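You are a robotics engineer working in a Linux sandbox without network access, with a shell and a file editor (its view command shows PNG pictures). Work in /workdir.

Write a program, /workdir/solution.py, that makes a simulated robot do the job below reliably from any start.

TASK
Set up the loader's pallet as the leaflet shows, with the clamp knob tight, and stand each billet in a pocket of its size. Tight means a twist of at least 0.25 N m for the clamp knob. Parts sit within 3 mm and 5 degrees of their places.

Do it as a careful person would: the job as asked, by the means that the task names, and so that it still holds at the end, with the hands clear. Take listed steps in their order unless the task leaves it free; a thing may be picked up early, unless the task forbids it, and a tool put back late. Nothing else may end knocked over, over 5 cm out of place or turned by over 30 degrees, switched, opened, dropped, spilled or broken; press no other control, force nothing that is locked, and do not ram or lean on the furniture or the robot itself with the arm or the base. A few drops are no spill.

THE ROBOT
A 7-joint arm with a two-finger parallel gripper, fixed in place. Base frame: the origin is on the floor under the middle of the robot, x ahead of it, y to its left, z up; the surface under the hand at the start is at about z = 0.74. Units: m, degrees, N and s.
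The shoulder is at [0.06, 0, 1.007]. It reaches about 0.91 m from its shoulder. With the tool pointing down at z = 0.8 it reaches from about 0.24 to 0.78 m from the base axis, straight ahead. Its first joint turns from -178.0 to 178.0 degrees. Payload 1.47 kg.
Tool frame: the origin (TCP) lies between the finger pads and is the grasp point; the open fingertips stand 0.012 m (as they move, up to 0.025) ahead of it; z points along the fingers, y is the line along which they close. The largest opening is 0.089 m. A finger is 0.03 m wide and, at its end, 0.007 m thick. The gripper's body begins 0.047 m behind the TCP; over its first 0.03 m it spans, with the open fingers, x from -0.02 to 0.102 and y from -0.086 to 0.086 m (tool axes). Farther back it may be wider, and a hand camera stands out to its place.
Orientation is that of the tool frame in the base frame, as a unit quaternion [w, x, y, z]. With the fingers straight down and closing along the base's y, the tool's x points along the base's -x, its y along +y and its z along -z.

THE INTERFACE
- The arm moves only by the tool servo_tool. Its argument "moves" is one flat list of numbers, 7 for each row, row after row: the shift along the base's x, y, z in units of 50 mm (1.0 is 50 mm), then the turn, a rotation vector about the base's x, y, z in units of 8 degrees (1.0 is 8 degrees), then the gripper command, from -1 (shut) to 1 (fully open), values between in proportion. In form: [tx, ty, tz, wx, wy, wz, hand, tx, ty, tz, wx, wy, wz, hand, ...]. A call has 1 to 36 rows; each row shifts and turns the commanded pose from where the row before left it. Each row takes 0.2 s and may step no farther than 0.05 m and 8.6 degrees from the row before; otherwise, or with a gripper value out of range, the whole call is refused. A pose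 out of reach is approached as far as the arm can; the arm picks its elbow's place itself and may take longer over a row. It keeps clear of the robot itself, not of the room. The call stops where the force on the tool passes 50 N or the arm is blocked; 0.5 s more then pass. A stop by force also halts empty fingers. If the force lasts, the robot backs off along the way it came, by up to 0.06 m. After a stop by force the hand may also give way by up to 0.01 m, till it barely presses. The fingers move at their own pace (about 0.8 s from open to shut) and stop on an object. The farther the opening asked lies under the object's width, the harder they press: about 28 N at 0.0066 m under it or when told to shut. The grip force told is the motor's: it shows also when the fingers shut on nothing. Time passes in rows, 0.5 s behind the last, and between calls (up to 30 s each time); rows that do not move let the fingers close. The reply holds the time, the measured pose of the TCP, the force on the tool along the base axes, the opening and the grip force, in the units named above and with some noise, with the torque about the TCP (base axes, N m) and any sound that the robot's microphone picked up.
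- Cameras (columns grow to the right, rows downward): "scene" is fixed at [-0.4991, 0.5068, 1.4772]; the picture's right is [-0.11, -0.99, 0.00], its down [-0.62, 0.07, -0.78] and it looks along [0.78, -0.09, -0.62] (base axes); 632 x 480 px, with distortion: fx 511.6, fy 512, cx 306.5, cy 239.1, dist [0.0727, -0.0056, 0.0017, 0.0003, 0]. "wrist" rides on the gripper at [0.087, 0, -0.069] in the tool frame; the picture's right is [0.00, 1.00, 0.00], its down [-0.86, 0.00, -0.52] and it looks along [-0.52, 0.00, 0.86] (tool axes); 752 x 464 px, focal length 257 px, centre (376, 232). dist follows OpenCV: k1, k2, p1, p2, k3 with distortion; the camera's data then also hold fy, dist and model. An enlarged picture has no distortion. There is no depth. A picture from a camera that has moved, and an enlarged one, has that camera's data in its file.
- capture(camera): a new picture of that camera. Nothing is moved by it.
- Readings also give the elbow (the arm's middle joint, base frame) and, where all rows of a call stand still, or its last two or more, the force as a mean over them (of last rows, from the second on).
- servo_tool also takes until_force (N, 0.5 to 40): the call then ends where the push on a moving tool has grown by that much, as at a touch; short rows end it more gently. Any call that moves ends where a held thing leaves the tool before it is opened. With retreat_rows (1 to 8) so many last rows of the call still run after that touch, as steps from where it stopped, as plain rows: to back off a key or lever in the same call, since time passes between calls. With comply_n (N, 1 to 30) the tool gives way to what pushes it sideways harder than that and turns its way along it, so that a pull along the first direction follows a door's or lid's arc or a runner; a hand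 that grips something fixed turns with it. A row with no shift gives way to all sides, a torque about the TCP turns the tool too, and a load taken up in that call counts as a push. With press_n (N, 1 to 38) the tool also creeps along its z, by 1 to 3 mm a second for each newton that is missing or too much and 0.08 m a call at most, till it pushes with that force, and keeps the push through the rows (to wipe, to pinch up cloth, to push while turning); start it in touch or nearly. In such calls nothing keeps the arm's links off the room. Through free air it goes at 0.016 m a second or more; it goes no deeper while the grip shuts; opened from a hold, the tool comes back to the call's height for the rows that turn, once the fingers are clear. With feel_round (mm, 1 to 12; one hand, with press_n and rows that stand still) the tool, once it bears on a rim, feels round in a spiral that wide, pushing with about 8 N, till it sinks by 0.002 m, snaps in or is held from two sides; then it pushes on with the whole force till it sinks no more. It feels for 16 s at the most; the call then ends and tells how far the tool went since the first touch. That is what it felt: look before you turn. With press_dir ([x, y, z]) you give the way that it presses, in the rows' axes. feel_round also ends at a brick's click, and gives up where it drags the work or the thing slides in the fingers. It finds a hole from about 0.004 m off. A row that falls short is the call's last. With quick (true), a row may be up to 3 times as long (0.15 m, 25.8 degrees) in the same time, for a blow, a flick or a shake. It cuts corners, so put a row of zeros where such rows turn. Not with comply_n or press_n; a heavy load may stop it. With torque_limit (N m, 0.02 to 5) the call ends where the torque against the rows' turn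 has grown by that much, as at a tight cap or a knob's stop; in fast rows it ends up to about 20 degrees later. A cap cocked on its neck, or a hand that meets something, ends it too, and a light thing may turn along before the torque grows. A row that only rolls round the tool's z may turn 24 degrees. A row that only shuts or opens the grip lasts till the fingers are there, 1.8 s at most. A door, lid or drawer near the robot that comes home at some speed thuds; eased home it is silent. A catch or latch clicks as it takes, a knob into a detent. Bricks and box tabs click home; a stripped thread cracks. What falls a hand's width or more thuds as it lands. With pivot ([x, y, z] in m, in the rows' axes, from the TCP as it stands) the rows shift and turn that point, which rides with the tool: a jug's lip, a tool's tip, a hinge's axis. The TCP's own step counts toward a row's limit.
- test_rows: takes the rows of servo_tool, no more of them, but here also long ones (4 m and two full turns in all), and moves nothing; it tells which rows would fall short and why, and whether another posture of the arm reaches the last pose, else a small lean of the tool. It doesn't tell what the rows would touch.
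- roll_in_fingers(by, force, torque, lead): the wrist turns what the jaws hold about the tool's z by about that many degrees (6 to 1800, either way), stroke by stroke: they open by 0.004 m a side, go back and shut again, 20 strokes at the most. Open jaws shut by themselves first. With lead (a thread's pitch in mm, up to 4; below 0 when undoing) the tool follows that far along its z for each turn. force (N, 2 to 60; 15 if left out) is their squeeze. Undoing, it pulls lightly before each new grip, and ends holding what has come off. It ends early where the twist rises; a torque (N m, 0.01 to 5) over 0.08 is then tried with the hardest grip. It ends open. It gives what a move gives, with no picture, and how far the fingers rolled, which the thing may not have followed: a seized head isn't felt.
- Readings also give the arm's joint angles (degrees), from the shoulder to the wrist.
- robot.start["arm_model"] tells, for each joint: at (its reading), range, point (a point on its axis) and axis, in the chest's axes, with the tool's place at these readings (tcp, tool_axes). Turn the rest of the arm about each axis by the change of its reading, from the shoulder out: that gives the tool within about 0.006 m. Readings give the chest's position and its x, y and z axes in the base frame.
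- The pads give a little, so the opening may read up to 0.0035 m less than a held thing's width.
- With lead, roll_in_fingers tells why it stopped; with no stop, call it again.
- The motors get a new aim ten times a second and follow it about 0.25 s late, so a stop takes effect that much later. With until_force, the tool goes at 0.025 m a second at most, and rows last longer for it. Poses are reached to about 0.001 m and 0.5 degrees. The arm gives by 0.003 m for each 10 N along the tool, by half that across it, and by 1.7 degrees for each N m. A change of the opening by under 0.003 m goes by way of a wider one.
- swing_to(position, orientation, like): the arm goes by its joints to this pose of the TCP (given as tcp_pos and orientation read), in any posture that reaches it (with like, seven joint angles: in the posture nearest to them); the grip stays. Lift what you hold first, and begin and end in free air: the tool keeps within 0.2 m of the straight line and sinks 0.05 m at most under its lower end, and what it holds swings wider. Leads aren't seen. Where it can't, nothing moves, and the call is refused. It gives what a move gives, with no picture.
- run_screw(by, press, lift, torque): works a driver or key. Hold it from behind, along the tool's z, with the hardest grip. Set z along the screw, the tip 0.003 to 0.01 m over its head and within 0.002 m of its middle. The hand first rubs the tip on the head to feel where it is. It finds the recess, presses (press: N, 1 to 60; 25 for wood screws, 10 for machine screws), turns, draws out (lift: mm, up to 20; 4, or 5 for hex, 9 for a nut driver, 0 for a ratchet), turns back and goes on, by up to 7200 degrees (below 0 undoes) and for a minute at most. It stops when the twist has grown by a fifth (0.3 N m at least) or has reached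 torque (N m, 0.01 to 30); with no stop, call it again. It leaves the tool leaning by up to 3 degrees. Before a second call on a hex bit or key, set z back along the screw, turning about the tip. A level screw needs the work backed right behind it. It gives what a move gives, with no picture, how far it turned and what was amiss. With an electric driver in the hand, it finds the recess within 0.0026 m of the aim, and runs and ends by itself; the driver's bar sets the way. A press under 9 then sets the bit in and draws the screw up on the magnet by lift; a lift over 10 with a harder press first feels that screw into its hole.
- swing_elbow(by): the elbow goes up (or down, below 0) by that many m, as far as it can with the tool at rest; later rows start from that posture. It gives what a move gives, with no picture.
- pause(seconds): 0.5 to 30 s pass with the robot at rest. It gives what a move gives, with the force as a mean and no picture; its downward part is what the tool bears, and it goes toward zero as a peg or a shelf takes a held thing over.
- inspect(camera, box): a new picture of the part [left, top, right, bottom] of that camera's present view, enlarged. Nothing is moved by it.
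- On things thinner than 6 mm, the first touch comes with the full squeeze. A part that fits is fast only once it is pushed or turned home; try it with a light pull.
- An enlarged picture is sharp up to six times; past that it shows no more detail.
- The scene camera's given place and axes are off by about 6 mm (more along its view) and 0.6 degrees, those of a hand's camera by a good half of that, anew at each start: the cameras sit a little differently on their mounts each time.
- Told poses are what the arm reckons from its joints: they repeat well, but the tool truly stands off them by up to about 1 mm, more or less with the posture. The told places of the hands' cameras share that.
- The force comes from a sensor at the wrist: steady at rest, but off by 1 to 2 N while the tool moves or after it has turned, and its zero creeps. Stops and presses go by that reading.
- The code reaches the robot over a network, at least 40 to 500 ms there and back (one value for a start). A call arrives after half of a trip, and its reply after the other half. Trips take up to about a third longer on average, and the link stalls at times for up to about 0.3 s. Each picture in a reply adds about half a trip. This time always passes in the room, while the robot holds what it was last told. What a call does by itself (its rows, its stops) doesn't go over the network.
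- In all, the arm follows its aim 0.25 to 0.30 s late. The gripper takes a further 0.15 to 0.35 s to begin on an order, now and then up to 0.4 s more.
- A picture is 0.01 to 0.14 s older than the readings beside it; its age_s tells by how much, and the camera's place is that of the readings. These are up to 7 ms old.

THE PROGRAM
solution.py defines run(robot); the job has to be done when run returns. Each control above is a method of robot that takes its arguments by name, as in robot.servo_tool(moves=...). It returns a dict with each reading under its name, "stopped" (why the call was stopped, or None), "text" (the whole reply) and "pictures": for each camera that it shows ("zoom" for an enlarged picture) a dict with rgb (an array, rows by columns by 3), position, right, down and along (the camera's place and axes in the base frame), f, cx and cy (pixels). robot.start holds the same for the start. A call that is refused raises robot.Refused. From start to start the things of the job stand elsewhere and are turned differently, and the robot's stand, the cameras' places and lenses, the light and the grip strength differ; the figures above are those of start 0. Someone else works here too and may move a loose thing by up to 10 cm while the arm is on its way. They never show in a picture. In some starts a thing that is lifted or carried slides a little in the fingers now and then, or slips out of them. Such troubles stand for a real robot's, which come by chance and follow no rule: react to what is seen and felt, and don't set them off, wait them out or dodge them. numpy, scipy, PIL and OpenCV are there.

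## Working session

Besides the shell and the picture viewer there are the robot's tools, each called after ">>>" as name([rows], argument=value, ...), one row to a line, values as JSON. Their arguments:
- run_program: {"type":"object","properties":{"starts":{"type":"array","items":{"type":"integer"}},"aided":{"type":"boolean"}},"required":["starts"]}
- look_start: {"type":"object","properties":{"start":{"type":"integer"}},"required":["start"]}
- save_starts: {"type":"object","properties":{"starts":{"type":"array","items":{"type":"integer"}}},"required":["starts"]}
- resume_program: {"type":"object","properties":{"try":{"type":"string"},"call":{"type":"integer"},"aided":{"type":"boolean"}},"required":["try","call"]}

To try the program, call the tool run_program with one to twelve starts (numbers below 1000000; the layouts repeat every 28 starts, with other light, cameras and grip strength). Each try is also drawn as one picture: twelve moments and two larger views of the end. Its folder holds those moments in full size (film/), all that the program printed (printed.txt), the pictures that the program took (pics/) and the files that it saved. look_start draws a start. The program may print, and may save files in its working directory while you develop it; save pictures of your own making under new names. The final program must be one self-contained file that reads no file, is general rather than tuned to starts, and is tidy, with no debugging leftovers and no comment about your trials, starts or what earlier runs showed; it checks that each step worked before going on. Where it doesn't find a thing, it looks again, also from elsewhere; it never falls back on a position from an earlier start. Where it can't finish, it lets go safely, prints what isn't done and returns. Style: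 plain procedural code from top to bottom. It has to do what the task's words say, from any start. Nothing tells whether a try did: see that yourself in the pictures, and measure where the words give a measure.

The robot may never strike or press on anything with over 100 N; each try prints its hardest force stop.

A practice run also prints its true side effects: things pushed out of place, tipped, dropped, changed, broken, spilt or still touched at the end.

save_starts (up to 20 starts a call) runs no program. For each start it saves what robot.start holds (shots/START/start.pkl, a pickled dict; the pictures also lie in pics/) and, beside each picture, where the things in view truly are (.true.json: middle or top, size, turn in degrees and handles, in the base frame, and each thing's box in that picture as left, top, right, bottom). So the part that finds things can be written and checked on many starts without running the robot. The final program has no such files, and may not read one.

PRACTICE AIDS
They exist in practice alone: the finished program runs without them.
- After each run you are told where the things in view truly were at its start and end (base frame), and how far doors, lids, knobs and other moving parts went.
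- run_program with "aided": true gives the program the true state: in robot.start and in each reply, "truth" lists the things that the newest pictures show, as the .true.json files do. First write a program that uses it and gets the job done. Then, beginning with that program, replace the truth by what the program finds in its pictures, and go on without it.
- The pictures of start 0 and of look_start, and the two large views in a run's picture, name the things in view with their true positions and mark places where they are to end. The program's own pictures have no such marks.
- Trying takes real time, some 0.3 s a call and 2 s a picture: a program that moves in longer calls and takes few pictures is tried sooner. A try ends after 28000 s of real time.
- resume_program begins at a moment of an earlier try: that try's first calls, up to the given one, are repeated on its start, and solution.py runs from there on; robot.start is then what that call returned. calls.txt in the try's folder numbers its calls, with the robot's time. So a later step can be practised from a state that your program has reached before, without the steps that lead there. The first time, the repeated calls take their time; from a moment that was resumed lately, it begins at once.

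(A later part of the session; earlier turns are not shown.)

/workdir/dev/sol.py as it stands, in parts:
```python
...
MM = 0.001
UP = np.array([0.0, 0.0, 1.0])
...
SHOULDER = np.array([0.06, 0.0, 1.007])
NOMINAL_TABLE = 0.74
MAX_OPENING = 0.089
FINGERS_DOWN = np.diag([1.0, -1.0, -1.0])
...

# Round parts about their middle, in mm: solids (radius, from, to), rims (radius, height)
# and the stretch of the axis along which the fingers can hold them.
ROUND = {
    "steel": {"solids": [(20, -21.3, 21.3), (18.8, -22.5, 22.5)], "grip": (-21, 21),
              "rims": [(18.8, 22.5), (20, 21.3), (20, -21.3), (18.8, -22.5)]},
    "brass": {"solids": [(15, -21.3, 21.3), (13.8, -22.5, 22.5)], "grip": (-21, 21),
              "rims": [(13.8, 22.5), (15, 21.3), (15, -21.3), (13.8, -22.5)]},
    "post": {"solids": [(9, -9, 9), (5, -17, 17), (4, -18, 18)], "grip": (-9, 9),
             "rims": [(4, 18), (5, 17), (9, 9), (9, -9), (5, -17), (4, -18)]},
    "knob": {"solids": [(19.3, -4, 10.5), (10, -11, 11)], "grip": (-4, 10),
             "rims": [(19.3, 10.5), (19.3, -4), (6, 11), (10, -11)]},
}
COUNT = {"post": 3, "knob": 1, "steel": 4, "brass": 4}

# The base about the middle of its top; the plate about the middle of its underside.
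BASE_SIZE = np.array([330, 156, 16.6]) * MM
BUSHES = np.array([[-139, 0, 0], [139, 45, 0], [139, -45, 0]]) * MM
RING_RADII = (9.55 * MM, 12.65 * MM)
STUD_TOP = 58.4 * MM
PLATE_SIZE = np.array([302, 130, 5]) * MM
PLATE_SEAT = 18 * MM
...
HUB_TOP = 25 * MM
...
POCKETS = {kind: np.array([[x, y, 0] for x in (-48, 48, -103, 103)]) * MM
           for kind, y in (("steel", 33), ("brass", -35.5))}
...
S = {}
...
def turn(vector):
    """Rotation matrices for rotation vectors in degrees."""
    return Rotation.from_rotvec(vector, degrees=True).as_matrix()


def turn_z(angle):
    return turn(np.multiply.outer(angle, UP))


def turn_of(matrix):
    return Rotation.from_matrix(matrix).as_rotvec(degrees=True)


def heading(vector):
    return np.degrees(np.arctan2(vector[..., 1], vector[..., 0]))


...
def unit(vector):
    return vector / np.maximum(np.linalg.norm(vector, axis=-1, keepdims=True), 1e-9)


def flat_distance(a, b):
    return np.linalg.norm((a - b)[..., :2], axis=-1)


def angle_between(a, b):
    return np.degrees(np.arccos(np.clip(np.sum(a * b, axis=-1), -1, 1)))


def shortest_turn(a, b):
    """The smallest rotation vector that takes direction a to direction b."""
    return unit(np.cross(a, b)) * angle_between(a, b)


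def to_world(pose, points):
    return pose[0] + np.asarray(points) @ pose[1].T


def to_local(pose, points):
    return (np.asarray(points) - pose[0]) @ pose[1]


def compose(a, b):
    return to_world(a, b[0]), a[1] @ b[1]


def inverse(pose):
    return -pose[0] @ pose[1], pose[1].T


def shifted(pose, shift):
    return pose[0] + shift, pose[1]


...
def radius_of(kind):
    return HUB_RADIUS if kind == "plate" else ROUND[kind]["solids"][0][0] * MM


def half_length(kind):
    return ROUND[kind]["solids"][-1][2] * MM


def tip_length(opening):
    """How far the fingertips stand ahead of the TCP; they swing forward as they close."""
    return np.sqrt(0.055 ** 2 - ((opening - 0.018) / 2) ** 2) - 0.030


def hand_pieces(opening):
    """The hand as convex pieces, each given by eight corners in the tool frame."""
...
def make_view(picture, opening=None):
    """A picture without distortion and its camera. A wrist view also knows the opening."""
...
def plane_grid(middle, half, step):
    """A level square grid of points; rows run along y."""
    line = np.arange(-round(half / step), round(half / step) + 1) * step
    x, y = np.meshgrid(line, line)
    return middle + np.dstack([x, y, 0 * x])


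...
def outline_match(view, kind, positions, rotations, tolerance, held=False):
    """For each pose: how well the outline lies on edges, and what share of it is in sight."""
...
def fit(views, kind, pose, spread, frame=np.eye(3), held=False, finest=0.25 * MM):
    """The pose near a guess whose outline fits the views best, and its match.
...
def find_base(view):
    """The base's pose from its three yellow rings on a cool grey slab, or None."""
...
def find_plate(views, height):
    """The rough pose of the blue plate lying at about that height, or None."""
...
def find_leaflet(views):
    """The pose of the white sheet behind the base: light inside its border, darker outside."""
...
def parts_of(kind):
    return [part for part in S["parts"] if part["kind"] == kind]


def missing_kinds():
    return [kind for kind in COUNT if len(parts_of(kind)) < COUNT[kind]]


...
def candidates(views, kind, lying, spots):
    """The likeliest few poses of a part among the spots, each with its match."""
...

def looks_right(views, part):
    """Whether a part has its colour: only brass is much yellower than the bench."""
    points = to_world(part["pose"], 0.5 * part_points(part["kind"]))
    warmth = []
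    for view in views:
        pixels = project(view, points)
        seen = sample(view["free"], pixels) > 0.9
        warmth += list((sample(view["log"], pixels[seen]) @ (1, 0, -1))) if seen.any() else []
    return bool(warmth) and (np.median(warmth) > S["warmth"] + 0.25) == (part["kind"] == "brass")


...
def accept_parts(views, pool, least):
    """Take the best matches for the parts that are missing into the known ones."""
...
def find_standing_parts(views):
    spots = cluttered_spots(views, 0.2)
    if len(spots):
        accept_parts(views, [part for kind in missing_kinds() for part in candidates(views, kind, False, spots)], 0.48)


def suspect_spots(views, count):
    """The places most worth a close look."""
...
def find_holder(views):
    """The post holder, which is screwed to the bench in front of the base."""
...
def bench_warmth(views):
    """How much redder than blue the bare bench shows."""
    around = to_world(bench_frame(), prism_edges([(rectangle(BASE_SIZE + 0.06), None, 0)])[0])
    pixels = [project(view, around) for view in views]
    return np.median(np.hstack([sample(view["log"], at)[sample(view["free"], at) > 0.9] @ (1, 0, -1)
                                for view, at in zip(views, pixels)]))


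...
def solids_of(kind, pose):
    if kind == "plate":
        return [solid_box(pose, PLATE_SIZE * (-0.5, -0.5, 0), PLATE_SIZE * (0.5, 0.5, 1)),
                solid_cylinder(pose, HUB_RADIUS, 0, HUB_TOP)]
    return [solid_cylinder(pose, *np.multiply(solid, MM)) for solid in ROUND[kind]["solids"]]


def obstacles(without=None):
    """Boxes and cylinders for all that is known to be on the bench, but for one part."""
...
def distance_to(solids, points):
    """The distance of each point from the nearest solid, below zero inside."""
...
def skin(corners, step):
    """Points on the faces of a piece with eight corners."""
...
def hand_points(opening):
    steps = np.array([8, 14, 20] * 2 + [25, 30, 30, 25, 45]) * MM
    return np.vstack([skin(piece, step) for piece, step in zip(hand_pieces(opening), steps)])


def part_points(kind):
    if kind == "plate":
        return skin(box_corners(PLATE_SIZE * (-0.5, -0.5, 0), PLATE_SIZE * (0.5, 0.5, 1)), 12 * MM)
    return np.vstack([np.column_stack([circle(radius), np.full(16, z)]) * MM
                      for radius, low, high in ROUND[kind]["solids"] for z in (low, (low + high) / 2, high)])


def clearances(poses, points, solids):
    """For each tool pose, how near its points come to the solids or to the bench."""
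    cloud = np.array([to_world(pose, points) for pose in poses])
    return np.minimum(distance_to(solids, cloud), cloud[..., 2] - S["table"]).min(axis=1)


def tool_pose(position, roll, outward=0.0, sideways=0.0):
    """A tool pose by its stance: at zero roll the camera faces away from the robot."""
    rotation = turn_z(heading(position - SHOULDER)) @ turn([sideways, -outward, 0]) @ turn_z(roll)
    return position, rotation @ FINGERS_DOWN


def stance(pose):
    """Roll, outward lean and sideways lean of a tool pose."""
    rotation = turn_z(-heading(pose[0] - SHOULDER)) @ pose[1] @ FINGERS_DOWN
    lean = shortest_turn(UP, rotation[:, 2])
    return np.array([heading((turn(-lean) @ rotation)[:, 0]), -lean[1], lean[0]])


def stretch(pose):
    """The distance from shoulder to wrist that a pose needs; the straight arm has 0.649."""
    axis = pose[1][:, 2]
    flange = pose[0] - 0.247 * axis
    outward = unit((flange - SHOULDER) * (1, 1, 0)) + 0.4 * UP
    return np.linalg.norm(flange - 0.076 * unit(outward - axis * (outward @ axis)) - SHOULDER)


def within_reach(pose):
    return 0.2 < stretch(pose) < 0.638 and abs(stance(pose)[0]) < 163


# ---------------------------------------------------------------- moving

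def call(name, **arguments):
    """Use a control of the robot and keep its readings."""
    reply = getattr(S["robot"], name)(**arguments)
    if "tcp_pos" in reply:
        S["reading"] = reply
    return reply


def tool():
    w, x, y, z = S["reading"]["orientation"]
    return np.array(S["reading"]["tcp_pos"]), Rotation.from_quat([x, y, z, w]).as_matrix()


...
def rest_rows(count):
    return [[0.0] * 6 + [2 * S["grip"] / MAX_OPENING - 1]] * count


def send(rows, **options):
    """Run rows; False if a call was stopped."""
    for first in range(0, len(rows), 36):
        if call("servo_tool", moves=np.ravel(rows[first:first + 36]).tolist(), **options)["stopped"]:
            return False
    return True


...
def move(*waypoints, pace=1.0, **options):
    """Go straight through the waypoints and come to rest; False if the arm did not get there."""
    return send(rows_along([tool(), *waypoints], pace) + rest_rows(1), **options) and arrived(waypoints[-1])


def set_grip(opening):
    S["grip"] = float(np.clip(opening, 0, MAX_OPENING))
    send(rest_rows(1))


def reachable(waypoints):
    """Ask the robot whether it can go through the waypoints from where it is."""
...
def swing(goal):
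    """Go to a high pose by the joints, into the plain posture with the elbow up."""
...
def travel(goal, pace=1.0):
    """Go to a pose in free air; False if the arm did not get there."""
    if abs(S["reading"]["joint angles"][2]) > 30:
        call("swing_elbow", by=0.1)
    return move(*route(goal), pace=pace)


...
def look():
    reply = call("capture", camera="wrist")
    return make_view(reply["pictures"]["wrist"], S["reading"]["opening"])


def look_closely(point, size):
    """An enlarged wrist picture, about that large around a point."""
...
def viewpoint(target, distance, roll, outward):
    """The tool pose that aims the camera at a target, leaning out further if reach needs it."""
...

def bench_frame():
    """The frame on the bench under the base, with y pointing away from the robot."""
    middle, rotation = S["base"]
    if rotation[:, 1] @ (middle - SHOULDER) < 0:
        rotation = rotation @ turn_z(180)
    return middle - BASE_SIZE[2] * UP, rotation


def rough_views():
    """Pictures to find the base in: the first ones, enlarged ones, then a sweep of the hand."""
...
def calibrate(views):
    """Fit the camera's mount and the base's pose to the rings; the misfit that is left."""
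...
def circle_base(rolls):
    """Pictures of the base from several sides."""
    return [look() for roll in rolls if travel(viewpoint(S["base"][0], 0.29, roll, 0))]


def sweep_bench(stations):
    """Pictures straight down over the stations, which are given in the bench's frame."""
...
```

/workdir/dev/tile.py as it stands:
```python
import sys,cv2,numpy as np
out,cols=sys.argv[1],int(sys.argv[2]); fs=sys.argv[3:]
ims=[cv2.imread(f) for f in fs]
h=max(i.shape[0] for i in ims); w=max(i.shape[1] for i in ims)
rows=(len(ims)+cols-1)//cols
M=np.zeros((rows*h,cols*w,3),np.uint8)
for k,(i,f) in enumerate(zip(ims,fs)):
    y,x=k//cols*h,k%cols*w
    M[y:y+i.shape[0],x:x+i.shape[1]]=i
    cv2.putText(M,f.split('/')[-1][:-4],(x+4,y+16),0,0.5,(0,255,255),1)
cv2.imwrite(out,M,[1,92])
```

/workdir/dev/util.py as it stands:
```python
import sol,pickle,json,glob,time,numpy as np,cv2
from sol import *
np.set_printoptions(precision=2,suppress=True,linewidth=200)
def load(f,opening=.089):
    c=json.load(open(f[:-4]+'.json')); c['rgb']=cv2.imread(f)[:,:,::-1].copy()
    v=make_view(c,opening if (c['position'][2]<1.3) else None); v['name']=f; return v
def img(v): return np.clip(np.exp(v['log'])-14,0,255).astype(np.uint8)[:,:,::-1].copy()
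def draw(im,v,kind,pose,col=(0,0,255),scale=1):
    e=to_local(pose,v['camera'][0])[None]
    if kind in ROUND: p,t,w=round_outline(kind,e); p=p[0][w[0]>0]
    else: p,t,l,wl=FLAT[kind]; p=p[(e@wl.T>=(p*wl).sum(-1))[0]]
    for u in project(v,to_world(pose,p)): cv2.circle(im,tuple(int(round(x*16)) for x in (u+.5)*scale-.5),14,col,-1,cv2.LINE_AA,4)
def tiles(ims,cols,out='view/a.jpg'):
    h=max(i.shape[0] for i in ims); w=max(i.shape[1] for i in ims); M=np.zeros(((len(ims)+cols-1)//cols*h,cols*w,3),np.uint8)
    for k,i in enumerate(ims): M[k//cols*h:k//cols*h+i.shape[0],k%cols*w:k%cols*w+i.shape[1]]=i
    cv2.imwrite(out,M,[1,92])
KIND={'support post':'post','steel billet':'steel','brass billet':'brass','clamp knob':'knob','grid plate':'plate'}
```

```bash
cd /workdir && python - <<'E'
s=open('dev/s0_head.py').read()
s=s.replace('''    return unit(np.cross(a, b)) * angle_between(a, b)
''','''    return unit(np.cross(a, b)) * angle_between(a, b)[..., None]
''')
s=s.replace('''# Round parts about their middle, in mm: solids (radius, from, to), rims (radius, height)
# and the stretch of the axis along which the fingers can hold them.
''','''# Round parts about their middle, in mm: solids (radius, from, to) and rims (radius, height).
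''')
s=s.replace(''' "grip": (-21, 21),''','').replace(''' "grip": (-9, 9),''','').replace(''' "grip": (-4, 10),''','')
s=s.replace('''COUNT = {"post": 3, "knob": 1, "steel": 4, "brass": 4}
''','''COUNT = {"post": 3, "knob": 1, "steel": 4, "brass": 4}
# The stretch of each part's axis along which the fingers can hold it, in mm, and its weight in N.
GRIP = {"post": (-9, 9), "plate": (5, 25), "knob": (-4, 10), "steel": (-21, 21), "brass": (-21, 21)}
WEIGHT = {"post": 0.5, "plate": 4.0, "knob": 0.5, "steel": 4.3, "brass": 2.6}
''')
s=s.replace('''def half_length(kind):
    return ROUND[kind]["solids"][-1][2] * MM
''','''def half_length(kind):
    """How far a standing part's origin is above what it stands on."""
    return 0.0 if kind == "plate" else ROUND[kind]["solids"][-1][2] * MM
''')
open('dev/s0_head.py','w').write(s)

s=open('dev/s4_motion.py').read()
a=s.index('def stance'); b=s.index('# ---------------------------------------------------------------- moving')
s=s[:a]+'''def stance(pose):
    """Roll, outward lean and sideways lean of tool poses."""
    rotation = turn_z(-heading(pose[0] - SHOULDER)) @ pose[1] @ FINGERS_DOWN
    lean = shortest_turn(UP, rotation[..., 2])
    return np.array([heading((turn(-lean) @ rotation)[..., 0]), -lean[..., 1], lean[..., 0]])


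def stretch(pose):
    """The distance from shoulder to wrist that tool poses need; the straight arm has 0.649."""
    axis = pose[1][..., 2]
    flange = pose[0] - 0.247 * axis - SHOULDER
    outward = unit(flange * (1, 1, 0)) + 0.4 * UP
    across = outward - axis * np.sum(outward * axis, axis=-1, keepdims=True)
    return np.linalg.norm(flange - 0.076 * unit(across), axis=-1)


def within_reach(pose):
    return (stretch(pose) > 0.2) & (stretch(pose) < 0.638) & (np.abs(stance(pose)[0]) < 160)


'''+s[b:]
s=s.replace('''    if "tcp_pos" in reply:
        S["reading"] = reply
''','''    if "tcp_pos" in reply:
        S["reading"] = reply
        if reply.get("stopped") or "sound" in reply["text"]: log("  ", name, "stopped:", reply["stopped"], reply.get("sound", ""))  #D
    S["calls"] = S.get("calls", 0) + 1  #D
    if "truth" in reply: S["truth"] = reply["truth"]  #D
''')
s=s.replace('''def call(name, **arguments):''','''def log(*words):  #D
    print(f"[{S.get('calls', 0)} {S['reading']['t']:.0f}]", *[f"{w:.2f}" if isinstance(w, float) else w for w in words])  #D
#D
#D
def call(name, **arguments):''')
open('dev/s4_motion.py','w').write(s)
E
cat > dev/build.sh <<'E'
cd /workdir; cat dev/s[0-9]_*.py > dev/sol.py
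if [ "$1" = final ]; then grep -v '#D$' dev/sol.py > solution.py; else cp dev/sol.py solution.py; fi
E
cat >> dev/s5_survey.py <<'E'
def examine(spot):
    """Look closely round a spot for a missing part, standing, lying or leaning."""
    if not travel(viewpoint(spot, 0.2, 0, 10)):
        return
    views = [look_closely(spot, 0.12)]
    spots = plane_grid(spot, 0.036, 3 * MM).reshape(-1, 3)
    pool = []
    for kind, lying in itertools.product(missing_kinds(), (False, True)):
        for part in candidates(views, kind, lying, spots)[:2]:
            part["pose"], part["match"] = fit_resting(views, part, 2)
            pool.append(part)
    accept_parts(views, pool, 0.5)
    log("examine", to_local(bench_frame(), spot) * 1000, [(p["kind"], round(p["match"], 2)) for p in pool], missing_kinds())  #D


def find_loose_parts(views, patience):
    """Add the missing parts that the views show, with close looks at so many doubtful spots."""
    if not parts_of("plate"):
        rough = find_plate(views, S["table"])
        if rough is not None:
            nearest = sorted(views, key=lambda view: flat_distance(view["camera"][0], rough[0]))[:5]
            pose, match = fit(nearest, "plate", rough, (4, 4, 0, 0, 0, 3))
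            log("plate", match)  #D
            if match > 0.35:
                S["parts"].append({"kind": "plate", "pose": pose, "match": match})
    if missing_kinds():
        find_standing_parts(views)
    for spot in suspect_spots(views, patience) if missing_kinds() else []:
        if missing_kinds():
            examine(spot)
    log("parts", " ".join(f"{p['kind']}{p['match']:.2f}" for p in S["parts"] if "seat" not in p), "missing", missing_kinds())  #D


def all_found():
    return bool(parts_of("plate")) and not missing_kinds()


def search(near):
    """Find parts that are not where they were: first round the last place, then all over."""
    set_grip(MAX_OPENING)
    u, v, _ = to_local(bench_frame(), near)
    find_loose_parts(sweep_bench([(u - 0.05, v - 0.03), (u + 0.05, v - 0.03), (u, v + 0.05)]), 3)
    if not all_found():
        find_loose_parts(sweep_bench(STATIONS + [(0, 0), (0.5, 0), (-0.5, 0)]), 10)


def survey():
    """Find the base, calibrate the camera on it and find everything else; False without a base."""
    for view in rough_views():
        S["base"] = find_base(view)
        if S["base"] is None:
            continue
        S["leaflet"] = find_leaflet([make_view(S["robot"].start["pictures"]["scene"])])
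        swing(tool_pose(SHOULDER + 0.45 * unit((S["base"][0] - SHOULDER) * (1, 1, 0)) + 0.06 * UP, 0, 20))
        travel(viewpoint(S["base"][0], 0.33, 0, 26))
        views = [look()]
        S["base"] = find_base(views[0])
        if S["base"] is None:
            continue
        views += circle_base([75, 150, -75, -150]) + sweep_bench(STATIONS)
        if calibrate(views) < MM:
            S["leaflet"] = find_leaflet(views)
            S["warmth"] = bench_warmth(views)
            S["holder"] = find_holder(views)
            log("calibrated", S["mount"][0] * 1000, turn_of(S["mount"][1]), S["base"][0] * 1000, heading(S["base"][1][:, 0]))  #D
            find_loose_parts(views, 6)
            return True
    return False


E
python - <<'E'
s=open('/workdir/dev/s5_survey.py').read()
s=s.replace('''def bench_frame():''','''STATIONS = [(-0.36, 0), (-0.14, -0.12), (0.14, -0.12), (0.38, -0.1), (0.38, 0.12), (0.14, 0.08)]


def bench_frame():''')
open('/workdir/dev/s5_survey.py','w').write(s)
s=open('/workdir/dev/s3_parts.py').read()
s=s.replace('''def looks_right(''','''def upright(part):
    return part["pose"][1][2, 2] > np.cos(np.radians(20))


def fit_resting(views, part, doubt):
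    """A part's pose and match where it rests flat, or, if that fits clearly worse, where it leans."""
    kind = part["kind"]
    yaw_doubt = 0.7 * doubt if kind == "plate" else 0 if upright(part) else 2.5 * doubt
    pose, match = fit(views, kind, part["pose"], (doubt, doubt, 0, 0, 0, yaw_doubt))
    if 0.3 < match < 0.55:
        tilts = (2, 2, 1) if kind == "plate" else (8, 8, 0)
        leaning, better = fit(views, kind, pose, (3, 3, 3, *tilts), frame=pose[1])
        if better > max(match + 0.15, 0.55):
            return leaning, better
    return pose, match


def looks_right(''')
open('/workdir/dev/s3_parts.py','w').write(s)
E
cat > dev/s6_plan.py <<'E'
# ---------------------------------------------------------------- planning grasps

SPINS = turn_z(np.arange(0, 360, 15))
CARRY_HEIGHT = 0.095


def grips(part):
    """Poses that a part can have in the fingers, each with a cost, the cheapest first."""
    kind = part["kind"]
    low, high = GRIP[kind]
    line = np.arange(low + 0.25, high, 0.5)
    tip = tip_length(2 * radius_of(kind)) / MM
    options = []
    for pitch in (0, -12, 12, -24, 24, -35, 35, -45, 45, -55, 55):
        rotation = turn([0, pitch, 0]) @ FINGERS_DOWN
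        # The part's axis crosses the fingertips' edge that far from the edge's middle and its own.
        for aside, along in itertools.product((0, -3, 3, -6, 6, -9, 9), np.arange(low + 1, high - 3, 2)):
            x, _, z = np.outer(rotation[:, 2], line - along)
            touching = line[(np.abs(x + aside) < 14.5) & (z < -0.5) & (z > -36)]
            if len(touching) >= 11:
                cost = 0.05 * abs(pitch) + 0.15 * abs(aside) + 60 / min(len(touching), 30)
                cost += 0 if upright(part) else 0.1 * WEIGHT[kind] * abs(touching.mean())
                options.append((cost, (((aside, 0, tip) - along * rotation[:, 2]) * MM, rotation)))
    return sorted(options, key=lambda option: option[0])


def finger_points(kind, gap):
    """The hand open by a gap round a part, together with its fingertips once shut."""
    width = 2 * radius_of(kind)
    return np.vstack([hand_points(width + gap)] + [skin(piece, 8 * MM) for piece in hand_pieces(width)[0:4:3]])


def holding_poses(pose, in_hand, points, solids):
    """The tool poses that hold a part at a pose, all round its axis, and what each costs."""
    rotations = pose[1] @ SPINS @ in_hand[1].T
    positions = pose[0] - rotations @ in_hand[0]
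    poses, costs = list(zip(positions, rotations)), np.full(len(SPINS), np.inf)
    raised = positions + (S["table"] + CARRY_HEIGHT - pose[0][2]) * UP
    usable = np.flatnonzero(within_reach((positions, rotations)) & within_reach((raised, rotations))
                            & (np.abs(rotations[:, 2, 1]) < 0.4))
    for probe in (points[points[:, 2] > points[:, 2].max() - MM], points):
        if len(usable):
            usable = usable[clearances([poses[k] for k in usable], probe, solids) > 1.8 * MM]
    if len(usable):
        room = clearances([shifted(poses[k], 7 * MM * UP) for k in usable], points, solids)
        chosen = positions[usable], rotations[usable]
        costs[usable] = (0.6 * np.maximum(8.5 - room / MM, 0) + 50 * np.maximum(stretch(chosen) - 0.6, 0)
                         + 0.005 * np.abs(stance(chosen)[0]))
    return poses, costs


def plan_grasps(part, target, straight):
    """Tool poses, with finger gaps, that take a part so that it can be set down at a target.

    With straight, the part's axis has to be the tool's. The best ones come first.
    """
    kind, solids = part["kind"], obstacles(part)
    own = solids_of(kind, part["pose"])[:kind == "plate"]
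    ends = [part["pose"]]
    if kind not in ("plate", "knob") and not upright(part):
        ends.append(compose(part["pose"], (np.zeros(3), turn([180, 0, 0]))))
    gaps = [(14 * MM, 0, finger_points(kind, 14 * MM)), (8 * MM, 2, finger_points(kind, 8 * MM))]
    plans = []
    for cost, in_hand in grips(part):
        if len(plans) > 5 and cost + 1 > plans[0][0]:
            break
        if straight and (in_hand[1][0, 2] != 0 or in_hand[0][0] != 0):
            continue
        setting = holding_poses(target, in_hand, gaps[1][2], solids)[1]
        # The plate has to keep its turn in the fingers, and shows best with its length across the picture.
        setting = setting + np.abs(SPINS[:, 0, 0]) if kind == "plate" else setting.min()
        for end, (gap, extra, points) in itertools.product(ends, gaps) if np.isfinite(setting).any() else []:
            poses, taking = holding_poses(end, in_hand, points, solids + own)
            totals = cost + extra + taking + setting
            plans += [(totals[k], poses[k], gap) for k in np.argsort(totals)[:4] if np.isfinite(totals[k])]
        plans.sort(key=lambda plan: plan[0])
    log("plans", kind, len(plans), *([plans[0][0], stance(plans[0][1]), plans[0][2]*1000, to_local(plans[0][1], part["pose"][0]) * 1000] if plans else []))  #D
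    return [plan[1:] for plan in plans[:12]]


def plan_setting(part, target):
    """Tool poses that set the held part down at a target, the best first."""
    poses, costs = holding_poses(target, S["in_hand"], finger_points(part["kind"], 8 * MM), obstacles(part))
    if part["kind"] == "plate":
        return poses[:1]
    return [poses[k] for k in np.argsort(costs) if np.isfinite(costs[k])]


def free_spot(part):
    """A pose for a part on bare bench, in easy reach and away from the other things."""
    kind, bench = part["kind"], bench_frame()
    spots = plane_grid(np.zeros(3), 0.42, 0.02).reshape(-1, 3)
    spots = to_world(bench, spots[np.abs(spots[:, 1]) < (0.09 if kind == "plate" else 0.17)]) + half_length(kind) * UP
    rotations = turn_z(np.array([90, 270])) @ bench[1] if kind == "plate" else [np.eye(3)]
    poses = [(spot, rotation) for spot in spots for rotation in rotations]
    room = distance_to(obstacles(part), np.array([to_world(pose, part_points(kind)) for pose in poses])).min(axis=1)
    costs = [-6 * min(free, 0.05) + 9 * (free < 0.01) + 0.2 * flat_distance(pose[0], part["pose"][0])
             + 3 * max(abs(flat_distance(pose[0], SHOULDER) - 0.52) - 0.12, 0) for pose, free in zip(poses, room)]
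    return poses[np.argmin(costs)]


E
cat > dev/s7_handle.py <<'E'
# ---------------------------------------------------------------- picking up

def above(pose, height):
    return shifted(pose, height * UP)


def forget(part):
    S["parts"] = [other for other in S["parts"] if other is not part]


def look_at(part):
    if part["kind"] == "plate":
        return look()
    return look_closely(part["pose"][0], 0.03 + 2.6 * half_length(part["kind"]))


def still_there(part, doubt):
    """Measure a part afresh; False if it is not near where it was."""
    pose, match = fit_resting([look_at(part)], part, doubt)
    log("  seen", part["kind"], match, (pose[0] - part["pose"][0]) * 1000)  #D
    if match > 0.42:
        part["pose"] = pose
    return match > 0.42


def neighbours_gone(part):
    """The loose parts round a part that a picture should show in their places but does not."""
    near = [other for other in S["parts"] if other is not part and "seat" not in other
            and flat_distance(other["pose"][0], part["pose"][0]) < (0.3 if other["kind"] == "plate" else 0.16)]
    view, gone = look() if near else None, []
    for other in near:
        match, share = outline_match(view, other["kind"], other["pose"][0][None], other["pose"][1][None], 2 * MM)
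        sight = np.linspace(other["pose"][0], view["camera"][0], 60)
        if share[0] > 0.7 and distance_to(obstacles(other), sight).min() > 8 * MM and match[0] < 0.25:
            gone.append(other)
        if share[0] > 0.7 and match[0] < 0.35: log("  neighbour", other["kind"], match[0], share[0], distance_to(obstacles(other), sight).min() * 1000)  #D
    return gone


def holding(part):
    return -5 * MM < S["reading"]["opening"] - 2 * radius_of(part["kind"]) < 2.5 * MM


def settle(goal):
    """Take out what is left of the way to a goal."""
    for _ in range(2):
        position, rotation = tool()
        if np.linalg.norm(position - goal[0]) > 0.25 * MM or np.linalg.norm(turn_of(rotation @ goal[1].T)) > 0.15:
            move(goal, pace=0.3)


def pick_up(part, plans):
    """Take a part by one of the planned grasps; False if things are not as they were known."""
    kind, planned = part["kind"], part["pose"]
    height = S["table"] + CARRY_HEIGHT + half_length(kind) - planned[0][2]
    for grasp, gap in plans:
        if reachable([above(grasp, height), grasp]):
            break
    else:
        return False
    S["grip"] = 2 * radius_of(kind) + gap + 16 * MM
    if not travel(above(grasp, height - 15 * MM)):
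        return False
    gone = neighbours_gone(part) + [part] * (not still_there(part, 2.5))
    for other in gone:
        forget(other)
    if gone:
        search(planned[0])
    if gone or np.linalg.norm(part["pose"][0] - planned[0]) > 4 * MM:
        return False

    S["grip"] = 2 * radius_of(kind) + gap
    grasp = compose(part["pose"], compose(inverse(planned), grasp))
    measured = part["pose"]
    move(above(grasp, 0.05))
    if not (move(grasp, pace=0.1, until_force=6) and still_there(part, 1.2)
            and np.linalg.norm(part["pose"][0] - measured[0]) < 2.5 * MM):
        move(above(tool(), height))
        return False
    settle(shifted(grasp, (part["pose"][0] - measured[0]) * (1, 1, 0)))
    set_grip(0)
    log("  shut", S["reading"]["opening"] * 1000, S["reading"]["finger_force"], np.array(S["reading"]["ft_force"]))  #D
    if not holding(part):
        let_go(part, height)
        return False
    position, rotation = compose(inverse(tool()), part["pose"])
    S["in_hand"] = position * (1, 0, 1), turn(shortest_turn(rotation[:, 2], unit(rotation[:, 2] * (1, 0, 1)))) @ rotation
    S["held"] = part
    part.pop("seat", None)
    move(above(tool(), 12 * MM), pace=0.15)
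    move(above(grasp, height), pace=0.7)
    return True


# ---------------------------------------------------------------- setting down

def let_go(part, rise):
    """Open the fingers a little and go straight up."""
    set_grip(2 * radius_of(part["kind"]) + 8 * MM)
    send(rest_rows(2))
    S["held"] = None
    move(above(tool(), rise), pace=0.6)


def measure_in_hand(part):
    """See how the part sits in the fingers; False if it does not show there."""
    kind = part["kind"]
    part["pose"] = compose(tool(), S["in_hand"])
    views, free = [look_at(part)], float(kind == "plate")
    pose, match = fit(views, kind, part["pose"], (1, 0.4 * free, 0.8, 0.5 * free, 1.5, free), tool()[1], held=not free)
    if match < 0.55:
        slid, better = fit(views, kind, part["pose"], (4, free, 5, free, 9, 6 * free), tool()[1], held=not free)
        if better > match + 0.05:
            pose, match = slid, better
    log("  in hand", match, (pose[0] - part["pose"][0]) @ tool()[1] * 1000, turn_of(pose[1] @ part["pose"][1].T) @ tool()[1])  #D
    if match > 0.35:
        S["in_hand"] = compose(inverse(tool()), pose)
    return match > 0.35


def aim(part, target):
    """The tool pose nearest to the present one that has the held part at the target."""
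    position, rotation = S["in_hand"]
    now = tool()[1]
    if part["kind"] == "plate":
        now = target[1] @ rotation.T
    else:
        now = turn(shortest_turn(now @ rotation[:, 2], UP)) @ now
    return target[0] - now @ position, now


def lift_force():
    return S["reading"]["ft_force"][2]


def lower(goal, step, force):
    """Go straight down to a goal's height or till the part bears; how far above the goal that is."""
    count = int(np.ceil((tool()[0][2] - goal[0][2]) / step))
    send([[0, 0, -step / 0.05, 0, 0, 0, -1]] * count + rest_rows(1), until_force=force)
    log("  lowered", (tool()[0] - goal[0]) * 1000, np.array(S["reading"]["ft_force"]), np.array(S["reading"]["moment"]))  #D
    return tool()[0][2] - goal[0][2]


def ease(hanging, part):
    """Take the push off a part that has come to bear."""
    for _ in range(2):
        push = lift_force() - hanging - WEIGHT[part["kind"]]
        if push > 2:
            send([[0, 0, 0.3 * MM * (push - 1) / 0.05, 0, 0, 0, -1]] + rest_rows(2))


def line_up(part, target, height):
    """Bring the held part exactly over the target at a height; False if it is lost."""
    if holding(part):
        move(above(aim(part, target), height + 5 * MM), pace=0.4, until_force=8)
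    if not (holding(part) and measure_in_hand(part)):
        return False
    move(above(aim(part, target), height), pace=0.2)
    settle(above(aim(part, target), height))
    return holding(part)


def seat(part, target, entries):
    """Lower the held part to the target past the heights at which it has to enter something."""
    for entry in entries:
        if not line_up(part, target, entry + 4 * MM):
            return False
    goal, hanging = aim(part, target), lift_force()
    log("  hanging", np.array(S["reading"]["ft_force"]), np.array(S["reading"]["moment"]), (tool()[0] - goal[0]) * 1000)  #D
    # The fingers may come near the floor before the part is home; it then drops the rest of the way.
    short = next((k * MM for k in range(6) if clearances([above(goal, k * MM)], finger_points(part["kind"], 8 * MM),
                                                         obstacles(part))[0] > 1.2 * MM), 5 * MM)
    beyond = 0 if short else 3 * MM + 0.3 * MM * WEIGHT[part["kind"]]
    left = lower(above(goal, short - beyond), 1.2 * MM, 6 + WEIGHT[part["kind"]]) - beyond
    ease(hanging, part)
    log("  seat left", left * 1000, "short", short * 1000, np.array(S["reading"]["ft_force"]))  #D
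    return left < 3 * MM and holding(part)


def carry(part, target):
    """Carry the held part to above a target; False if there is no way or it is lost."""
    height = S["table"] + CARRY_HEIGHT + half_length(part["kind"]) - target[0][2]
    for goal in plan_setting(part, above(target, 4 * MM * (part["kind"] == "post")))[:8]:
        if reachable([above(goal, height), goal]):
            return travel(above(goal, height), pace=0.7) and holding(part)
    return False


E
cat > dev/s9_run.py <<'E'
# ---------------------------------------------------------------- the job

# The leaflet's steps: the part, its seat about the base's top and the heights at which it enters something.
STEPS = ([("post", bush + 9 * MM * UP, [9 * MM]) for bush in BUSHES]
         + [("plate", PLATE_SEAT * UP, [STUD_TOP - PLATE_SEAT, 9 * MM]),
            ("knob", (PLATE_SEAT + HUB_TOP + 11 * MM) * UP, [STUD_TOP - PLATE_SEAT - HUB_TOP])]
         + [(kind, pocket + 22.5 * MM * UP, [PLATE_SEAT + PLATE_SIZE[2]]) for kind in POCKETS for pocket in POCKETS[kind]])


def run(robot):
    import pickle  #D
    np.set_printoptions(precision=2, suppress=True, linewidth=200)  #D
    S.update(robot=robot, reading=robot.start, grip=MAX_OPENING, mount=(np.zeros(3), np.eye(3)), table=NOMINAL_TABLE,
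             leaflet=None, holder=None, parts=[], held=None)
    survey()
    for number, (kind, at, entries) in enumerate(STEPS[:5]):
        target = compose(S["base"], (at, np.eye(3)))
        for attempt in range(3):
            part = [p for p in parts_of(kind) if "seat" not in p][0]
            log("STEP", number, kind)
            if pick_up(part, plan_grasps(part, above(target, 4*MM*(not upright(part))), kind == "knob")): break
        else: return
        print(carry(part, target))
        if kind == "knob":
            line_up(part, target, entries[0] + 4*MM)
            pickle.dump({k:v for k,v in S.items() if k not in('robot','reading')},open('state.pkl','wb'))
            return
        print(seat(part, target, entries))
        let_go(part, 0.07)
        part["pose"] = target; part["seat"] = number
        v = look_at(part)
        p, m = fit([v], kind, target, (1,1,1,1,1,0.5*(kind=="plate"))); log("check", m, (p[0]-target[0])*1000, turn_of(p[1]@target[1].T))
E
sh dev/build.sh; cat > dev/t7.py <<'E'
from util import *
import sys
for run in sys.argv[1:]:
    S.clear(); S.update(pickle.load(open(run+'/state2.pkl','rb'))); S['reading']={'t':0}
    print(run)
    for n,(kind,at,e) in enumerate(STEPS):
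        target=compose(S['base'],(at,np.eye(3)))
        P=[p for p in parts_of(kind) if 'seat' not in p]
        if not P: continue
        t0=time.time(); pl=plan_grasps(P[0],target,kind=='knob')
        if time.time()-t0>1: print('   t',time.time()-t0)
        P[0]['pose']=target; P[0]['seat']=n
E
python dev/t7.py runs/009_start{2,23}
```

```text
runs/009_start2
[0 0] plans post 8 2.19 [-16.65  -0.     0.  ] 14.00 [ 0.  0. 19.]
[0 0] plans post 8 2.10 [-0.87 -0.    0.  ] 14.00 [ 0.  0. 19.]
[0 0] plans post 8 2.10 [ 0.92 -0.    0.  ] 14.00 [ 0.  0. 19.]
[0 0] plans plate 48 4.14 [15.83 11.54  3.27] 14.00 [-2.08 -0.   34.51]
   t 1.6452503204345703
[0 0] plans knob 8 2.45 [ 4.98 -0.    0.  ] 14.00 [ 0.    0.   21.03]
[0 0] plans steel 8 2.02 [ 2.08 -0.    0.  ] 14.00 [ 0.    0.   27.89]
[0 0] plans steel 8 2.10 [ 0.38 -0.    0.  ] 14.00 [ 0.    0.   27.89]
[0 0] plans steel 8 2.23 [-5.07 -0.    0.  ] 14.00 [ 0.    0.   27.89]
[0 0] plans steel 48 6.40 [-5.93 34.81 -3.61] 14.00 [-8.74 -0.   32.08]
   t 9.521356582641602
[0 0] plans brass 8 2.10 [-4.49 -0.    0.  ] 14.00 [ 0.    0.   28.67]
[0 0] plans brass 16 3.21 [-0.36 -0.    0.  ] 14.00 [ 0.    0.   28.67]
[0 0] plans brass 8 2.04 [-1.68 -0.    0.  ] 14.00 [ 0.    0.   28.67]
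[0 0] plans brass 8 2.19 [-5.57 -0.    0.  ] 14.00 [ 0.    0.   28.67]
runs/009_start23
[0 0] plans post 8 3.23 [ 2.19 -0.    0.  ] 14.00 [ 0.  0. 19.]
[0 0] plans post 8 2.34 [ 6.28 -0.    0.  ] 14.00 [ 0.  0. 19.]
[0 0] plans post 8 2.11 [-6.51 -0.    0.  ] 14.00 [ 0.  0. 19.]
[0 0] plans plate 88 8.31 [-9.75 44.35 -7.62] 14.00 [-15.9   -0.    34.62]
   t 16.60362672805786
[0 0] plans knob 8 2.43 [-4.72 -0.    0.  ] 14.00 [ 0.    0.   21.03]
[0 0] plans steel 16 3.17 [-4.54 -0.    0.  ] 14.00 [ 0.    0.   27.89]
[0 0] plans steel 8 2.87 [ 1.86 11.99  0.39] 14.00 [-1.25  0.   29.76]
   t 1.2448394298553467
[0 0] plans steel 8 2.89 [ 4.23 11.97  0.89] 14.00 [-1.25  0.   29.76]
[0 0] plans steel 8 2.28 [-0.52 -0.    0.  ] 14.00 [ 0.    0.   27.89]
[0 0] plans brass 8 2.09 [ 6.04 -0.    0.  ] 14.00 [ 0.    0.   28.67]
[0 0] plans brass 8 2.03 [ 0.44 -0.    0.  ] 14.00 [ 0.    0.   28.67]
[0 0] plans brass 8 2.07 [ 6.58 -0.    0.  ] 14.00 [ 0.    0.   28.67]
[0 0] plans brass 32 6.45 [-6.68 34.76 -4.07] 14.00 [-8.74 -0.   32.86]
   t 11.547768592834473
```

>>> run_program(starts=[5], aided=true)

```text
start 5: the program ran to its end; ended at 242 s after 158 calls; force stops 0; side effects: none; picture: runs/010_start5/film.png
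truly, at the start (base frame, m): support post middle [0.433, 0.264, 0.758], turned 90.0 degrees; support post middle [0.468, 0.202, 0.758], turned -75.0 degrees; support post middle [0.148, 0.532, 0.758], turned 91.0 degrees; grid plate middle [0.063, 0.708, 0.752], turned -123.0 degrees; steel billet middle [0.187, 0.354, 0.762], turned -149.0 degrees; steel billet middle [0.572, 0.333, 0.762], turned 139.0 degrees; steel billet middle [0.51, 0.282, 0.762], turned -118.0 degrees; steel billet middle [0.555, 0.174, 0.762], turned 64.0 degrees; brass billet middle [0.346, 0.325, 0.762], turned 104.0 degrees; brass billet middle [0.688, 0.33, 0.762], turned -80.0 degrees; brass billet middle [0.547, 0.398, 0.762], turned -33.0 degrees; brass billet middle [0.626, 0.36, 0.762], turned 169.0 degrees; clamp knob middle [0.265, 0.277, 0.751], turned 167.0 degrees; pallet base middle [0.35, 0.491, 0.777], turned -45.0 degrees
truly, at the end (base frame, m): support post middle [0.48, 0.425, 0.765], turned 104.0 degrees; support post middle [0.416, 0.361, 0.765], turned -60.0 degrees; support post middle [0.251, 0.59, 0.765], turned 90.0 degrees; grid plate middle [0.35, 0.491, 0.786], turned -45.0 degrees; steel billet middle [0.187, 0.354, 0.762], turned -149.0 degrees; steel billet middle [0.572, 0.333, 0.762], turned 139.0 degrees; steel billet middle [0.51, 0.282, 0.762], turned -118.0 degrees; steel billet middle [0.555, 0.174, 0.762], turned 64.0 degrees; brass billet middle [0.346, 0.325, 0.762], turned 104.0 degrees; brass billet middle [0.688, 0.33, 0.762], turned -80.0 degrees; brass billet middle [0.547, 0.398, 0.762], turned -33.0 degrees; brass billet middle [0.626, 0.36, 0.762], turned 169.0 degrees; clamp knob middle [0.265, 0.277, 0.751], turned 167.0 degrees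; pallet base middle [0.35, 0.491, 0.777], turned -45.0 degrees
16 2.75] [0.1 0.4 0.7] [-0.1   0.02  0.  ]
[69 123]   seat left -0.40 short 0.00 [0.1 0.4 0.7]
True
[73 128] check 0.92 [0.42 0.42 0.01] [-0.41 -0.38 -0.  ]
[73 128] STEP 2 post
[73 128] plans post 8 2.09 [ 3.61 -0.    0.  ] 14.00 [ 0.  0. 19.]
[77 131]   seen post 0.85 [-0.27 -0.49  0.  ]
[80 137]   seen post 0.85 [-0.33  0.32  0.  ]
[83 141]   shut 17.60 28.30 [ 0.1 -0.6  0. ]
True
[89 151]   in hand 0.63 [ 0.94  0.   -0.98] [ 0.   -0.45 -0.  ]
[92 155]   hanging [ 0.3 -0.4 -0.8] [0.05 0.05 0.  ] [-0.27 -0.39 13.  ]
[92 158]    servo_tool stopped: stopped in row 14: the force on the tool changed by as much as was asked; the commanded pose now lies on the row's line, as far along as the tool got 
[93 158]   lowered [0.53 0.11 3.65] [0.6 1.5 0.9] [-0.06 -0.06  0.  ]
[93 158]   seat left 0.50 short 0.00 [0.6 1.5 0.9]
True
[97 163] check 0.89 [0.57 0.27 0.2 ] [-0.15 -1.78  0.  ]
[97 163] STEP 3 plate
[97 163] plans plate 34 3.50 [-122.46    6.44   10.12] 14.00 [ 2.08  0.   34.51]
[100 168]   seen plate 0.69 [-0.01  0.17  0.  ]
[103 173]   seen plate 0.74 [-0.3   0.51  0.  ]
[106 178]   shut 29.90 27.20 [ 0.  -1.1  1.1]
True
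[112 187]   in hand 0.80 [ 0.17 -0.36 -0.68] [0.13 0.65 1.25]
[117 193]   in hand 0.80 [ 0.44 -0.03 -0.16] [-0.01  0.26 -0.1 ]
[120 197]   hanging [ 0.9  1.4 -3.5] [-0.06 -0.02  0.  ] [ 0.06 -0.74 13.56]
[120 201]    servo_tool stopped: stopped in row 16: the force on the tool changed by as much as was asked; the commanded pose now lies on the row's line, as far along as the tool got 
[121 201]   lowered [-0.34 -0.24  4.46] [ 0.1 -0.4 -2.4] [0.22 0.01 0.01]
[121 201]   seat left 0.26 short 0.00 [ 0.1 -0.4 -2.4]
True
[125 206] check 0.74 [-0.12 -0.71 -0.02] [-0.24 -0.06 -0.09]
[125 206] STEP 4 knob
[125 206] plans knob 8 2.44 [ 6.58 -0.    0.  ] 14.00 [ 0.    0.   21.03]
[129 209]   seen knob 0.41 [-0.    1.33  0.  ]
[136 218] parts steel0.77 brass0.77 steel0.76 steel0.75 brass0.73 brass0.73 brass0.72 steel0.72 knob0.73 missing []
[136 218] STEP 4 knob
[136 218] plans knob 8 2.44 [ 6.48 -0.    0.  ] 14.00 [ 0.    0.   21.03]
[140 221]   seen knob 0.41 [-0.11  0.22  0.  ]
[147 230] parts steel0.77 brass0.77 steel0.76 steel0.75 brass0.73 brass0.73 brass0.72 steel0.72 knob0.71 missing []
[147 230] STEP 4 knob
[147 230] plans knob 8 2.44 [ 6.48 -0.    0.  ] 14.00 [ 0.    0.   21.03]
[151 233]   seen knob 0.42 [-0.04  0.39  0.  ]
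[158 242] parts steel0.77 brass0.77 steel0.76 steel0.75 brass0.73 brass0.73 brass0.72 steel0.72 knob0.75 missing []
```

```bash
cd /workdir && head -32 runs/010_start5/printed.txt; sed -n 60,75p runs/010_start5/calls.txt | cut -c1-200; ls runs/010_start5/pics | tr '\n' ' '
```

```text
[23 45] calibrated [ 2.11 -0.2   9.57] [ 0.11 -0.4   0.11] [349.21 490.5  756.96] -44.98
[23 45] plate 0.73
[23 45] parts plate0.73 steel0.77 brass0.77 steel0.76 steel0.75 brass0.73 post0.73 brass0.73 brass0.72 steel0.72 knob0.64 post0.62 post0.54 missing []
[23 45] STEP 0 post
[23 45] plans post 8 2.11 [-5.67 -0.    0.  ] 14.00 [ 0.  0. 19.]
[27 55]   seen post 0.85 [ 0.08 -0.51  0.  ]
[30 62]   seen post 0.81 [0.02 0.05 0.  ]
[33 66]   shut 18.00 28.20 [0.  0.1 0.1]
True
[39 76]   in hand 0.45 [ 0.37  0.   -0.73] [-0.    0.63 -0.  ]
[42 80]   hanging [-0.2 -0.6 -0.8] [ 0.09 -0.03  0.01] [-0.04  0.03 13.03]
[43 84]   lowered [0.76 0.23 3.38] [ 0.2 -1.8  5.5] [-0.1   0.12  0.01]
[45 86]   seat left 0.23 short 0.00 [0.9 0.7 3.2]
True
[49 91] check 0.83 [0.3  1.23 0.89] [ 1.29 -0.08 -0.  ]
[49 91] STEP 1 post
[49 91] plans post 8 2.10 [-5.28 -0.    0.  ] 14.00 [ 0.  0. 19.]
[53 95]   seen post 0.85 [-0.52  0.19  0.  ]
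[56 101]   seen post 0.84 [-0.34 -0.    0.  ]
[59 105]   shut 17.60 27.70 [ 0.   0.3 -0.7]
True
[65 115]   in hand 0.74 [ 0.39 -0.   -0.2 ] [ 0.    0.37 -0.  ]
[68 119]   hanging [-0.2  0.1 -0.3] [ 0.   -0.02  0.01] [ 0.3   0.16 13.7 ]
[68 123]    servo_tool stopped: stopped in row 16: the force on the tool changed by as much as was asked; the commanded pose now lies on the row's line, as far along as the tool got 
[69 123]   lowered [0.2  0.16 2.75] [0.1 0.4 0.7] [-0.1   0.02  0.  ]
[69 123]   seat left -0.40 short 0.00 [0.1 0.4 0.7]
True
[73 128] check 0.92 [0.42 0.42 0.01] [-0.41 -0.38 -0.  ]
[73 128] STEP 2 post
[73 128] plans post 8 2.09 [ 3.61 -0.    0.  ] 14.00 [ 0.  0. 19.]
[77 131]   seen post 0.85 [-0.27 -0.49  0.  ]
[80 137]   seen post 0.85 [-0.33  0.32  0.  ]
60 106.7 s servo_tool
61 108.5 s servo_tool
62 108.8 s test_rows
63 111.2 s servo_tool
64 115.2 s servo_tool
65 115.4 s inspect
66 116.8 s servo_tool
67 118.0 s servo_tool
68 119.3 s servo_tool
69 123.2 s servo_tool
70 124.6 s servo_tool
71 125.8 s servo_tool
72 127.6 s servo_tool
73 127.9 s inspect
74 128.5 s test_rows
75 130.9 s servo_tool
000_scene.json 000_scene.png 000_wrist.json 000_wrist.png 004_wrist.json 004_wrist.png 006_wrist.json 006_wrist.png 009_wrist.json 009_wrist.png 012_wrist.json 012_wrist.png 014_wrist.json 014_wrist.png 017_wrist.json 017_wrist.png 019_wrist.json 019_wrist.png 022_wrist.json 022_wrist.png 024_wrist.json 024_wrist.png 027_wrist.json 027_wrist.png 029_wrist.json 029_wrist.png 033_wrist.json 033_wrist.png 034_zoom.json 034_zoom.png 038_zoom.json 038_zoom.png 050_zoom.json 050_zoom.png 062_zoom.json 062_zoom.png 066_wrist.json 066_wrist.png 067_zoom.json 067_zoom.png 071_zoom.json 071_zoom.png 082_zoom.json 082_zoom.png 091_zoom.json 091_zoom.png 095_wrist.json 095_wrist.png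 096_zoom.json 096_zoom.png 099_zoom.json 099_zoom.png 110_zoom.json 110_zoom.png 119_zoom.json 119_zoom.png 123_wrist.json 123_wrist.png 127_wrist.json 127_wrist.png 137_wrist.json 137_wrist.png 142_wrist.json 142_wrist.png 151_wrist.json 151_wrist.png 155_wrist.json 155_wrist.png 156_zoom.json 156_zoom.png 159_wrist.json 159_wrist.png 161_wrist.json 161_wrist.png 164_wrist.json 164_wrist.png 167_wrist.json 167_wrist.png 168_zoom.json 168_zoom.png 171_wrist.json 171_wrist.png 173_wrist.json 173_wrist.png 176_wrist.json 176_wrist.png 179_wrist.json 179_wrist.png 180_zoom.json 180_zoom.png 183_wrist.json 183_wrist.png 185_wrist.json 185_wrist.png 188_wrist.json 188_wrist.png 
```

View /workdir/runs/010_start5/film.png

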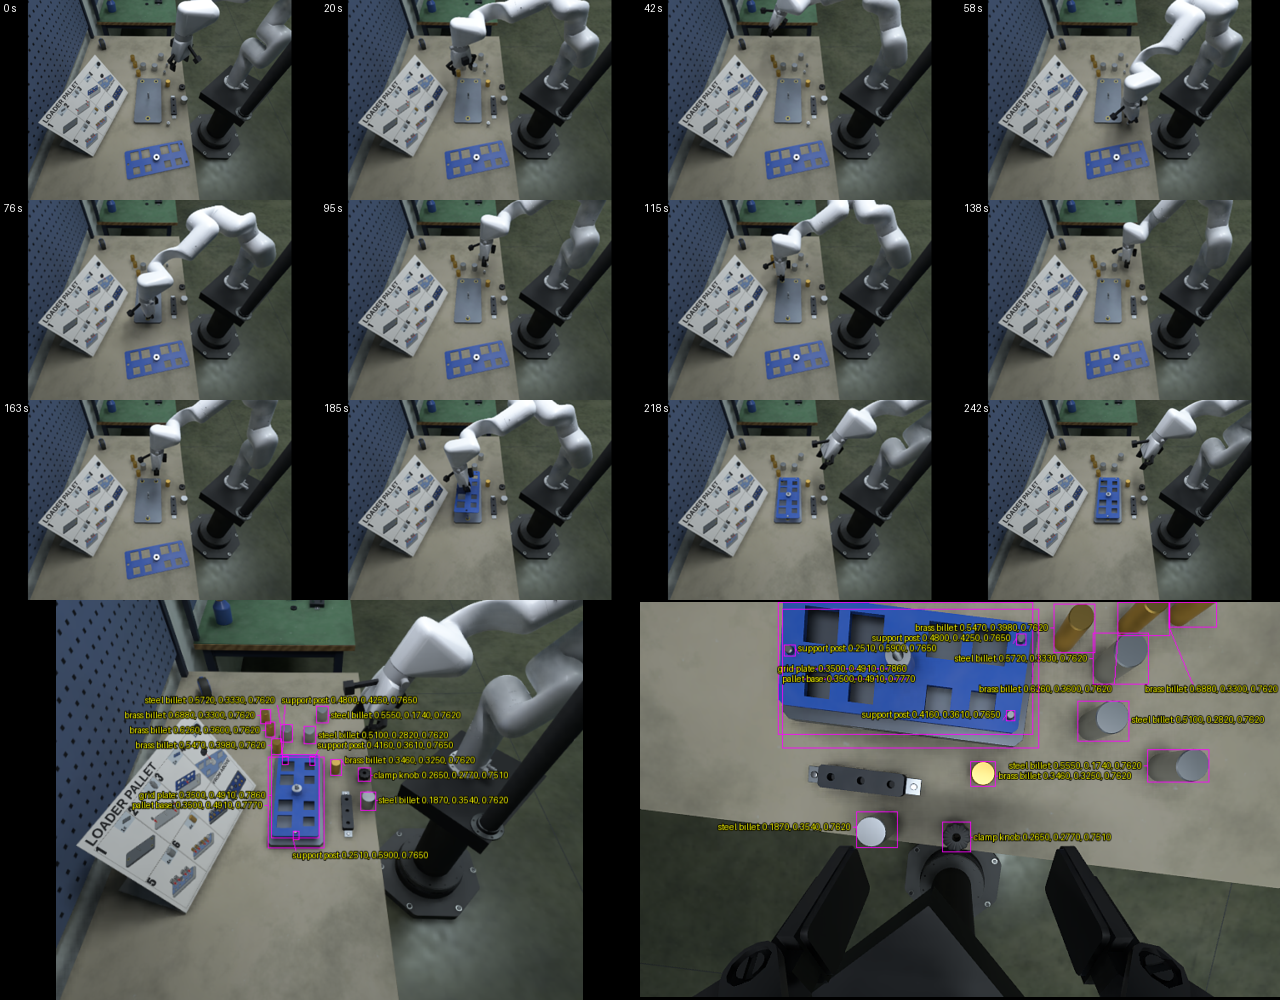

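```bash
cd /workdir/runs/010_start5/pics && python ../../../dev/tile.py /workdir/view/a.jpg 2 050_zoom.png 110_zoom.png 142_wrist.png 156_zoom.png 099_zoom.png 151_wrist.png
```

```text
(no output)
```

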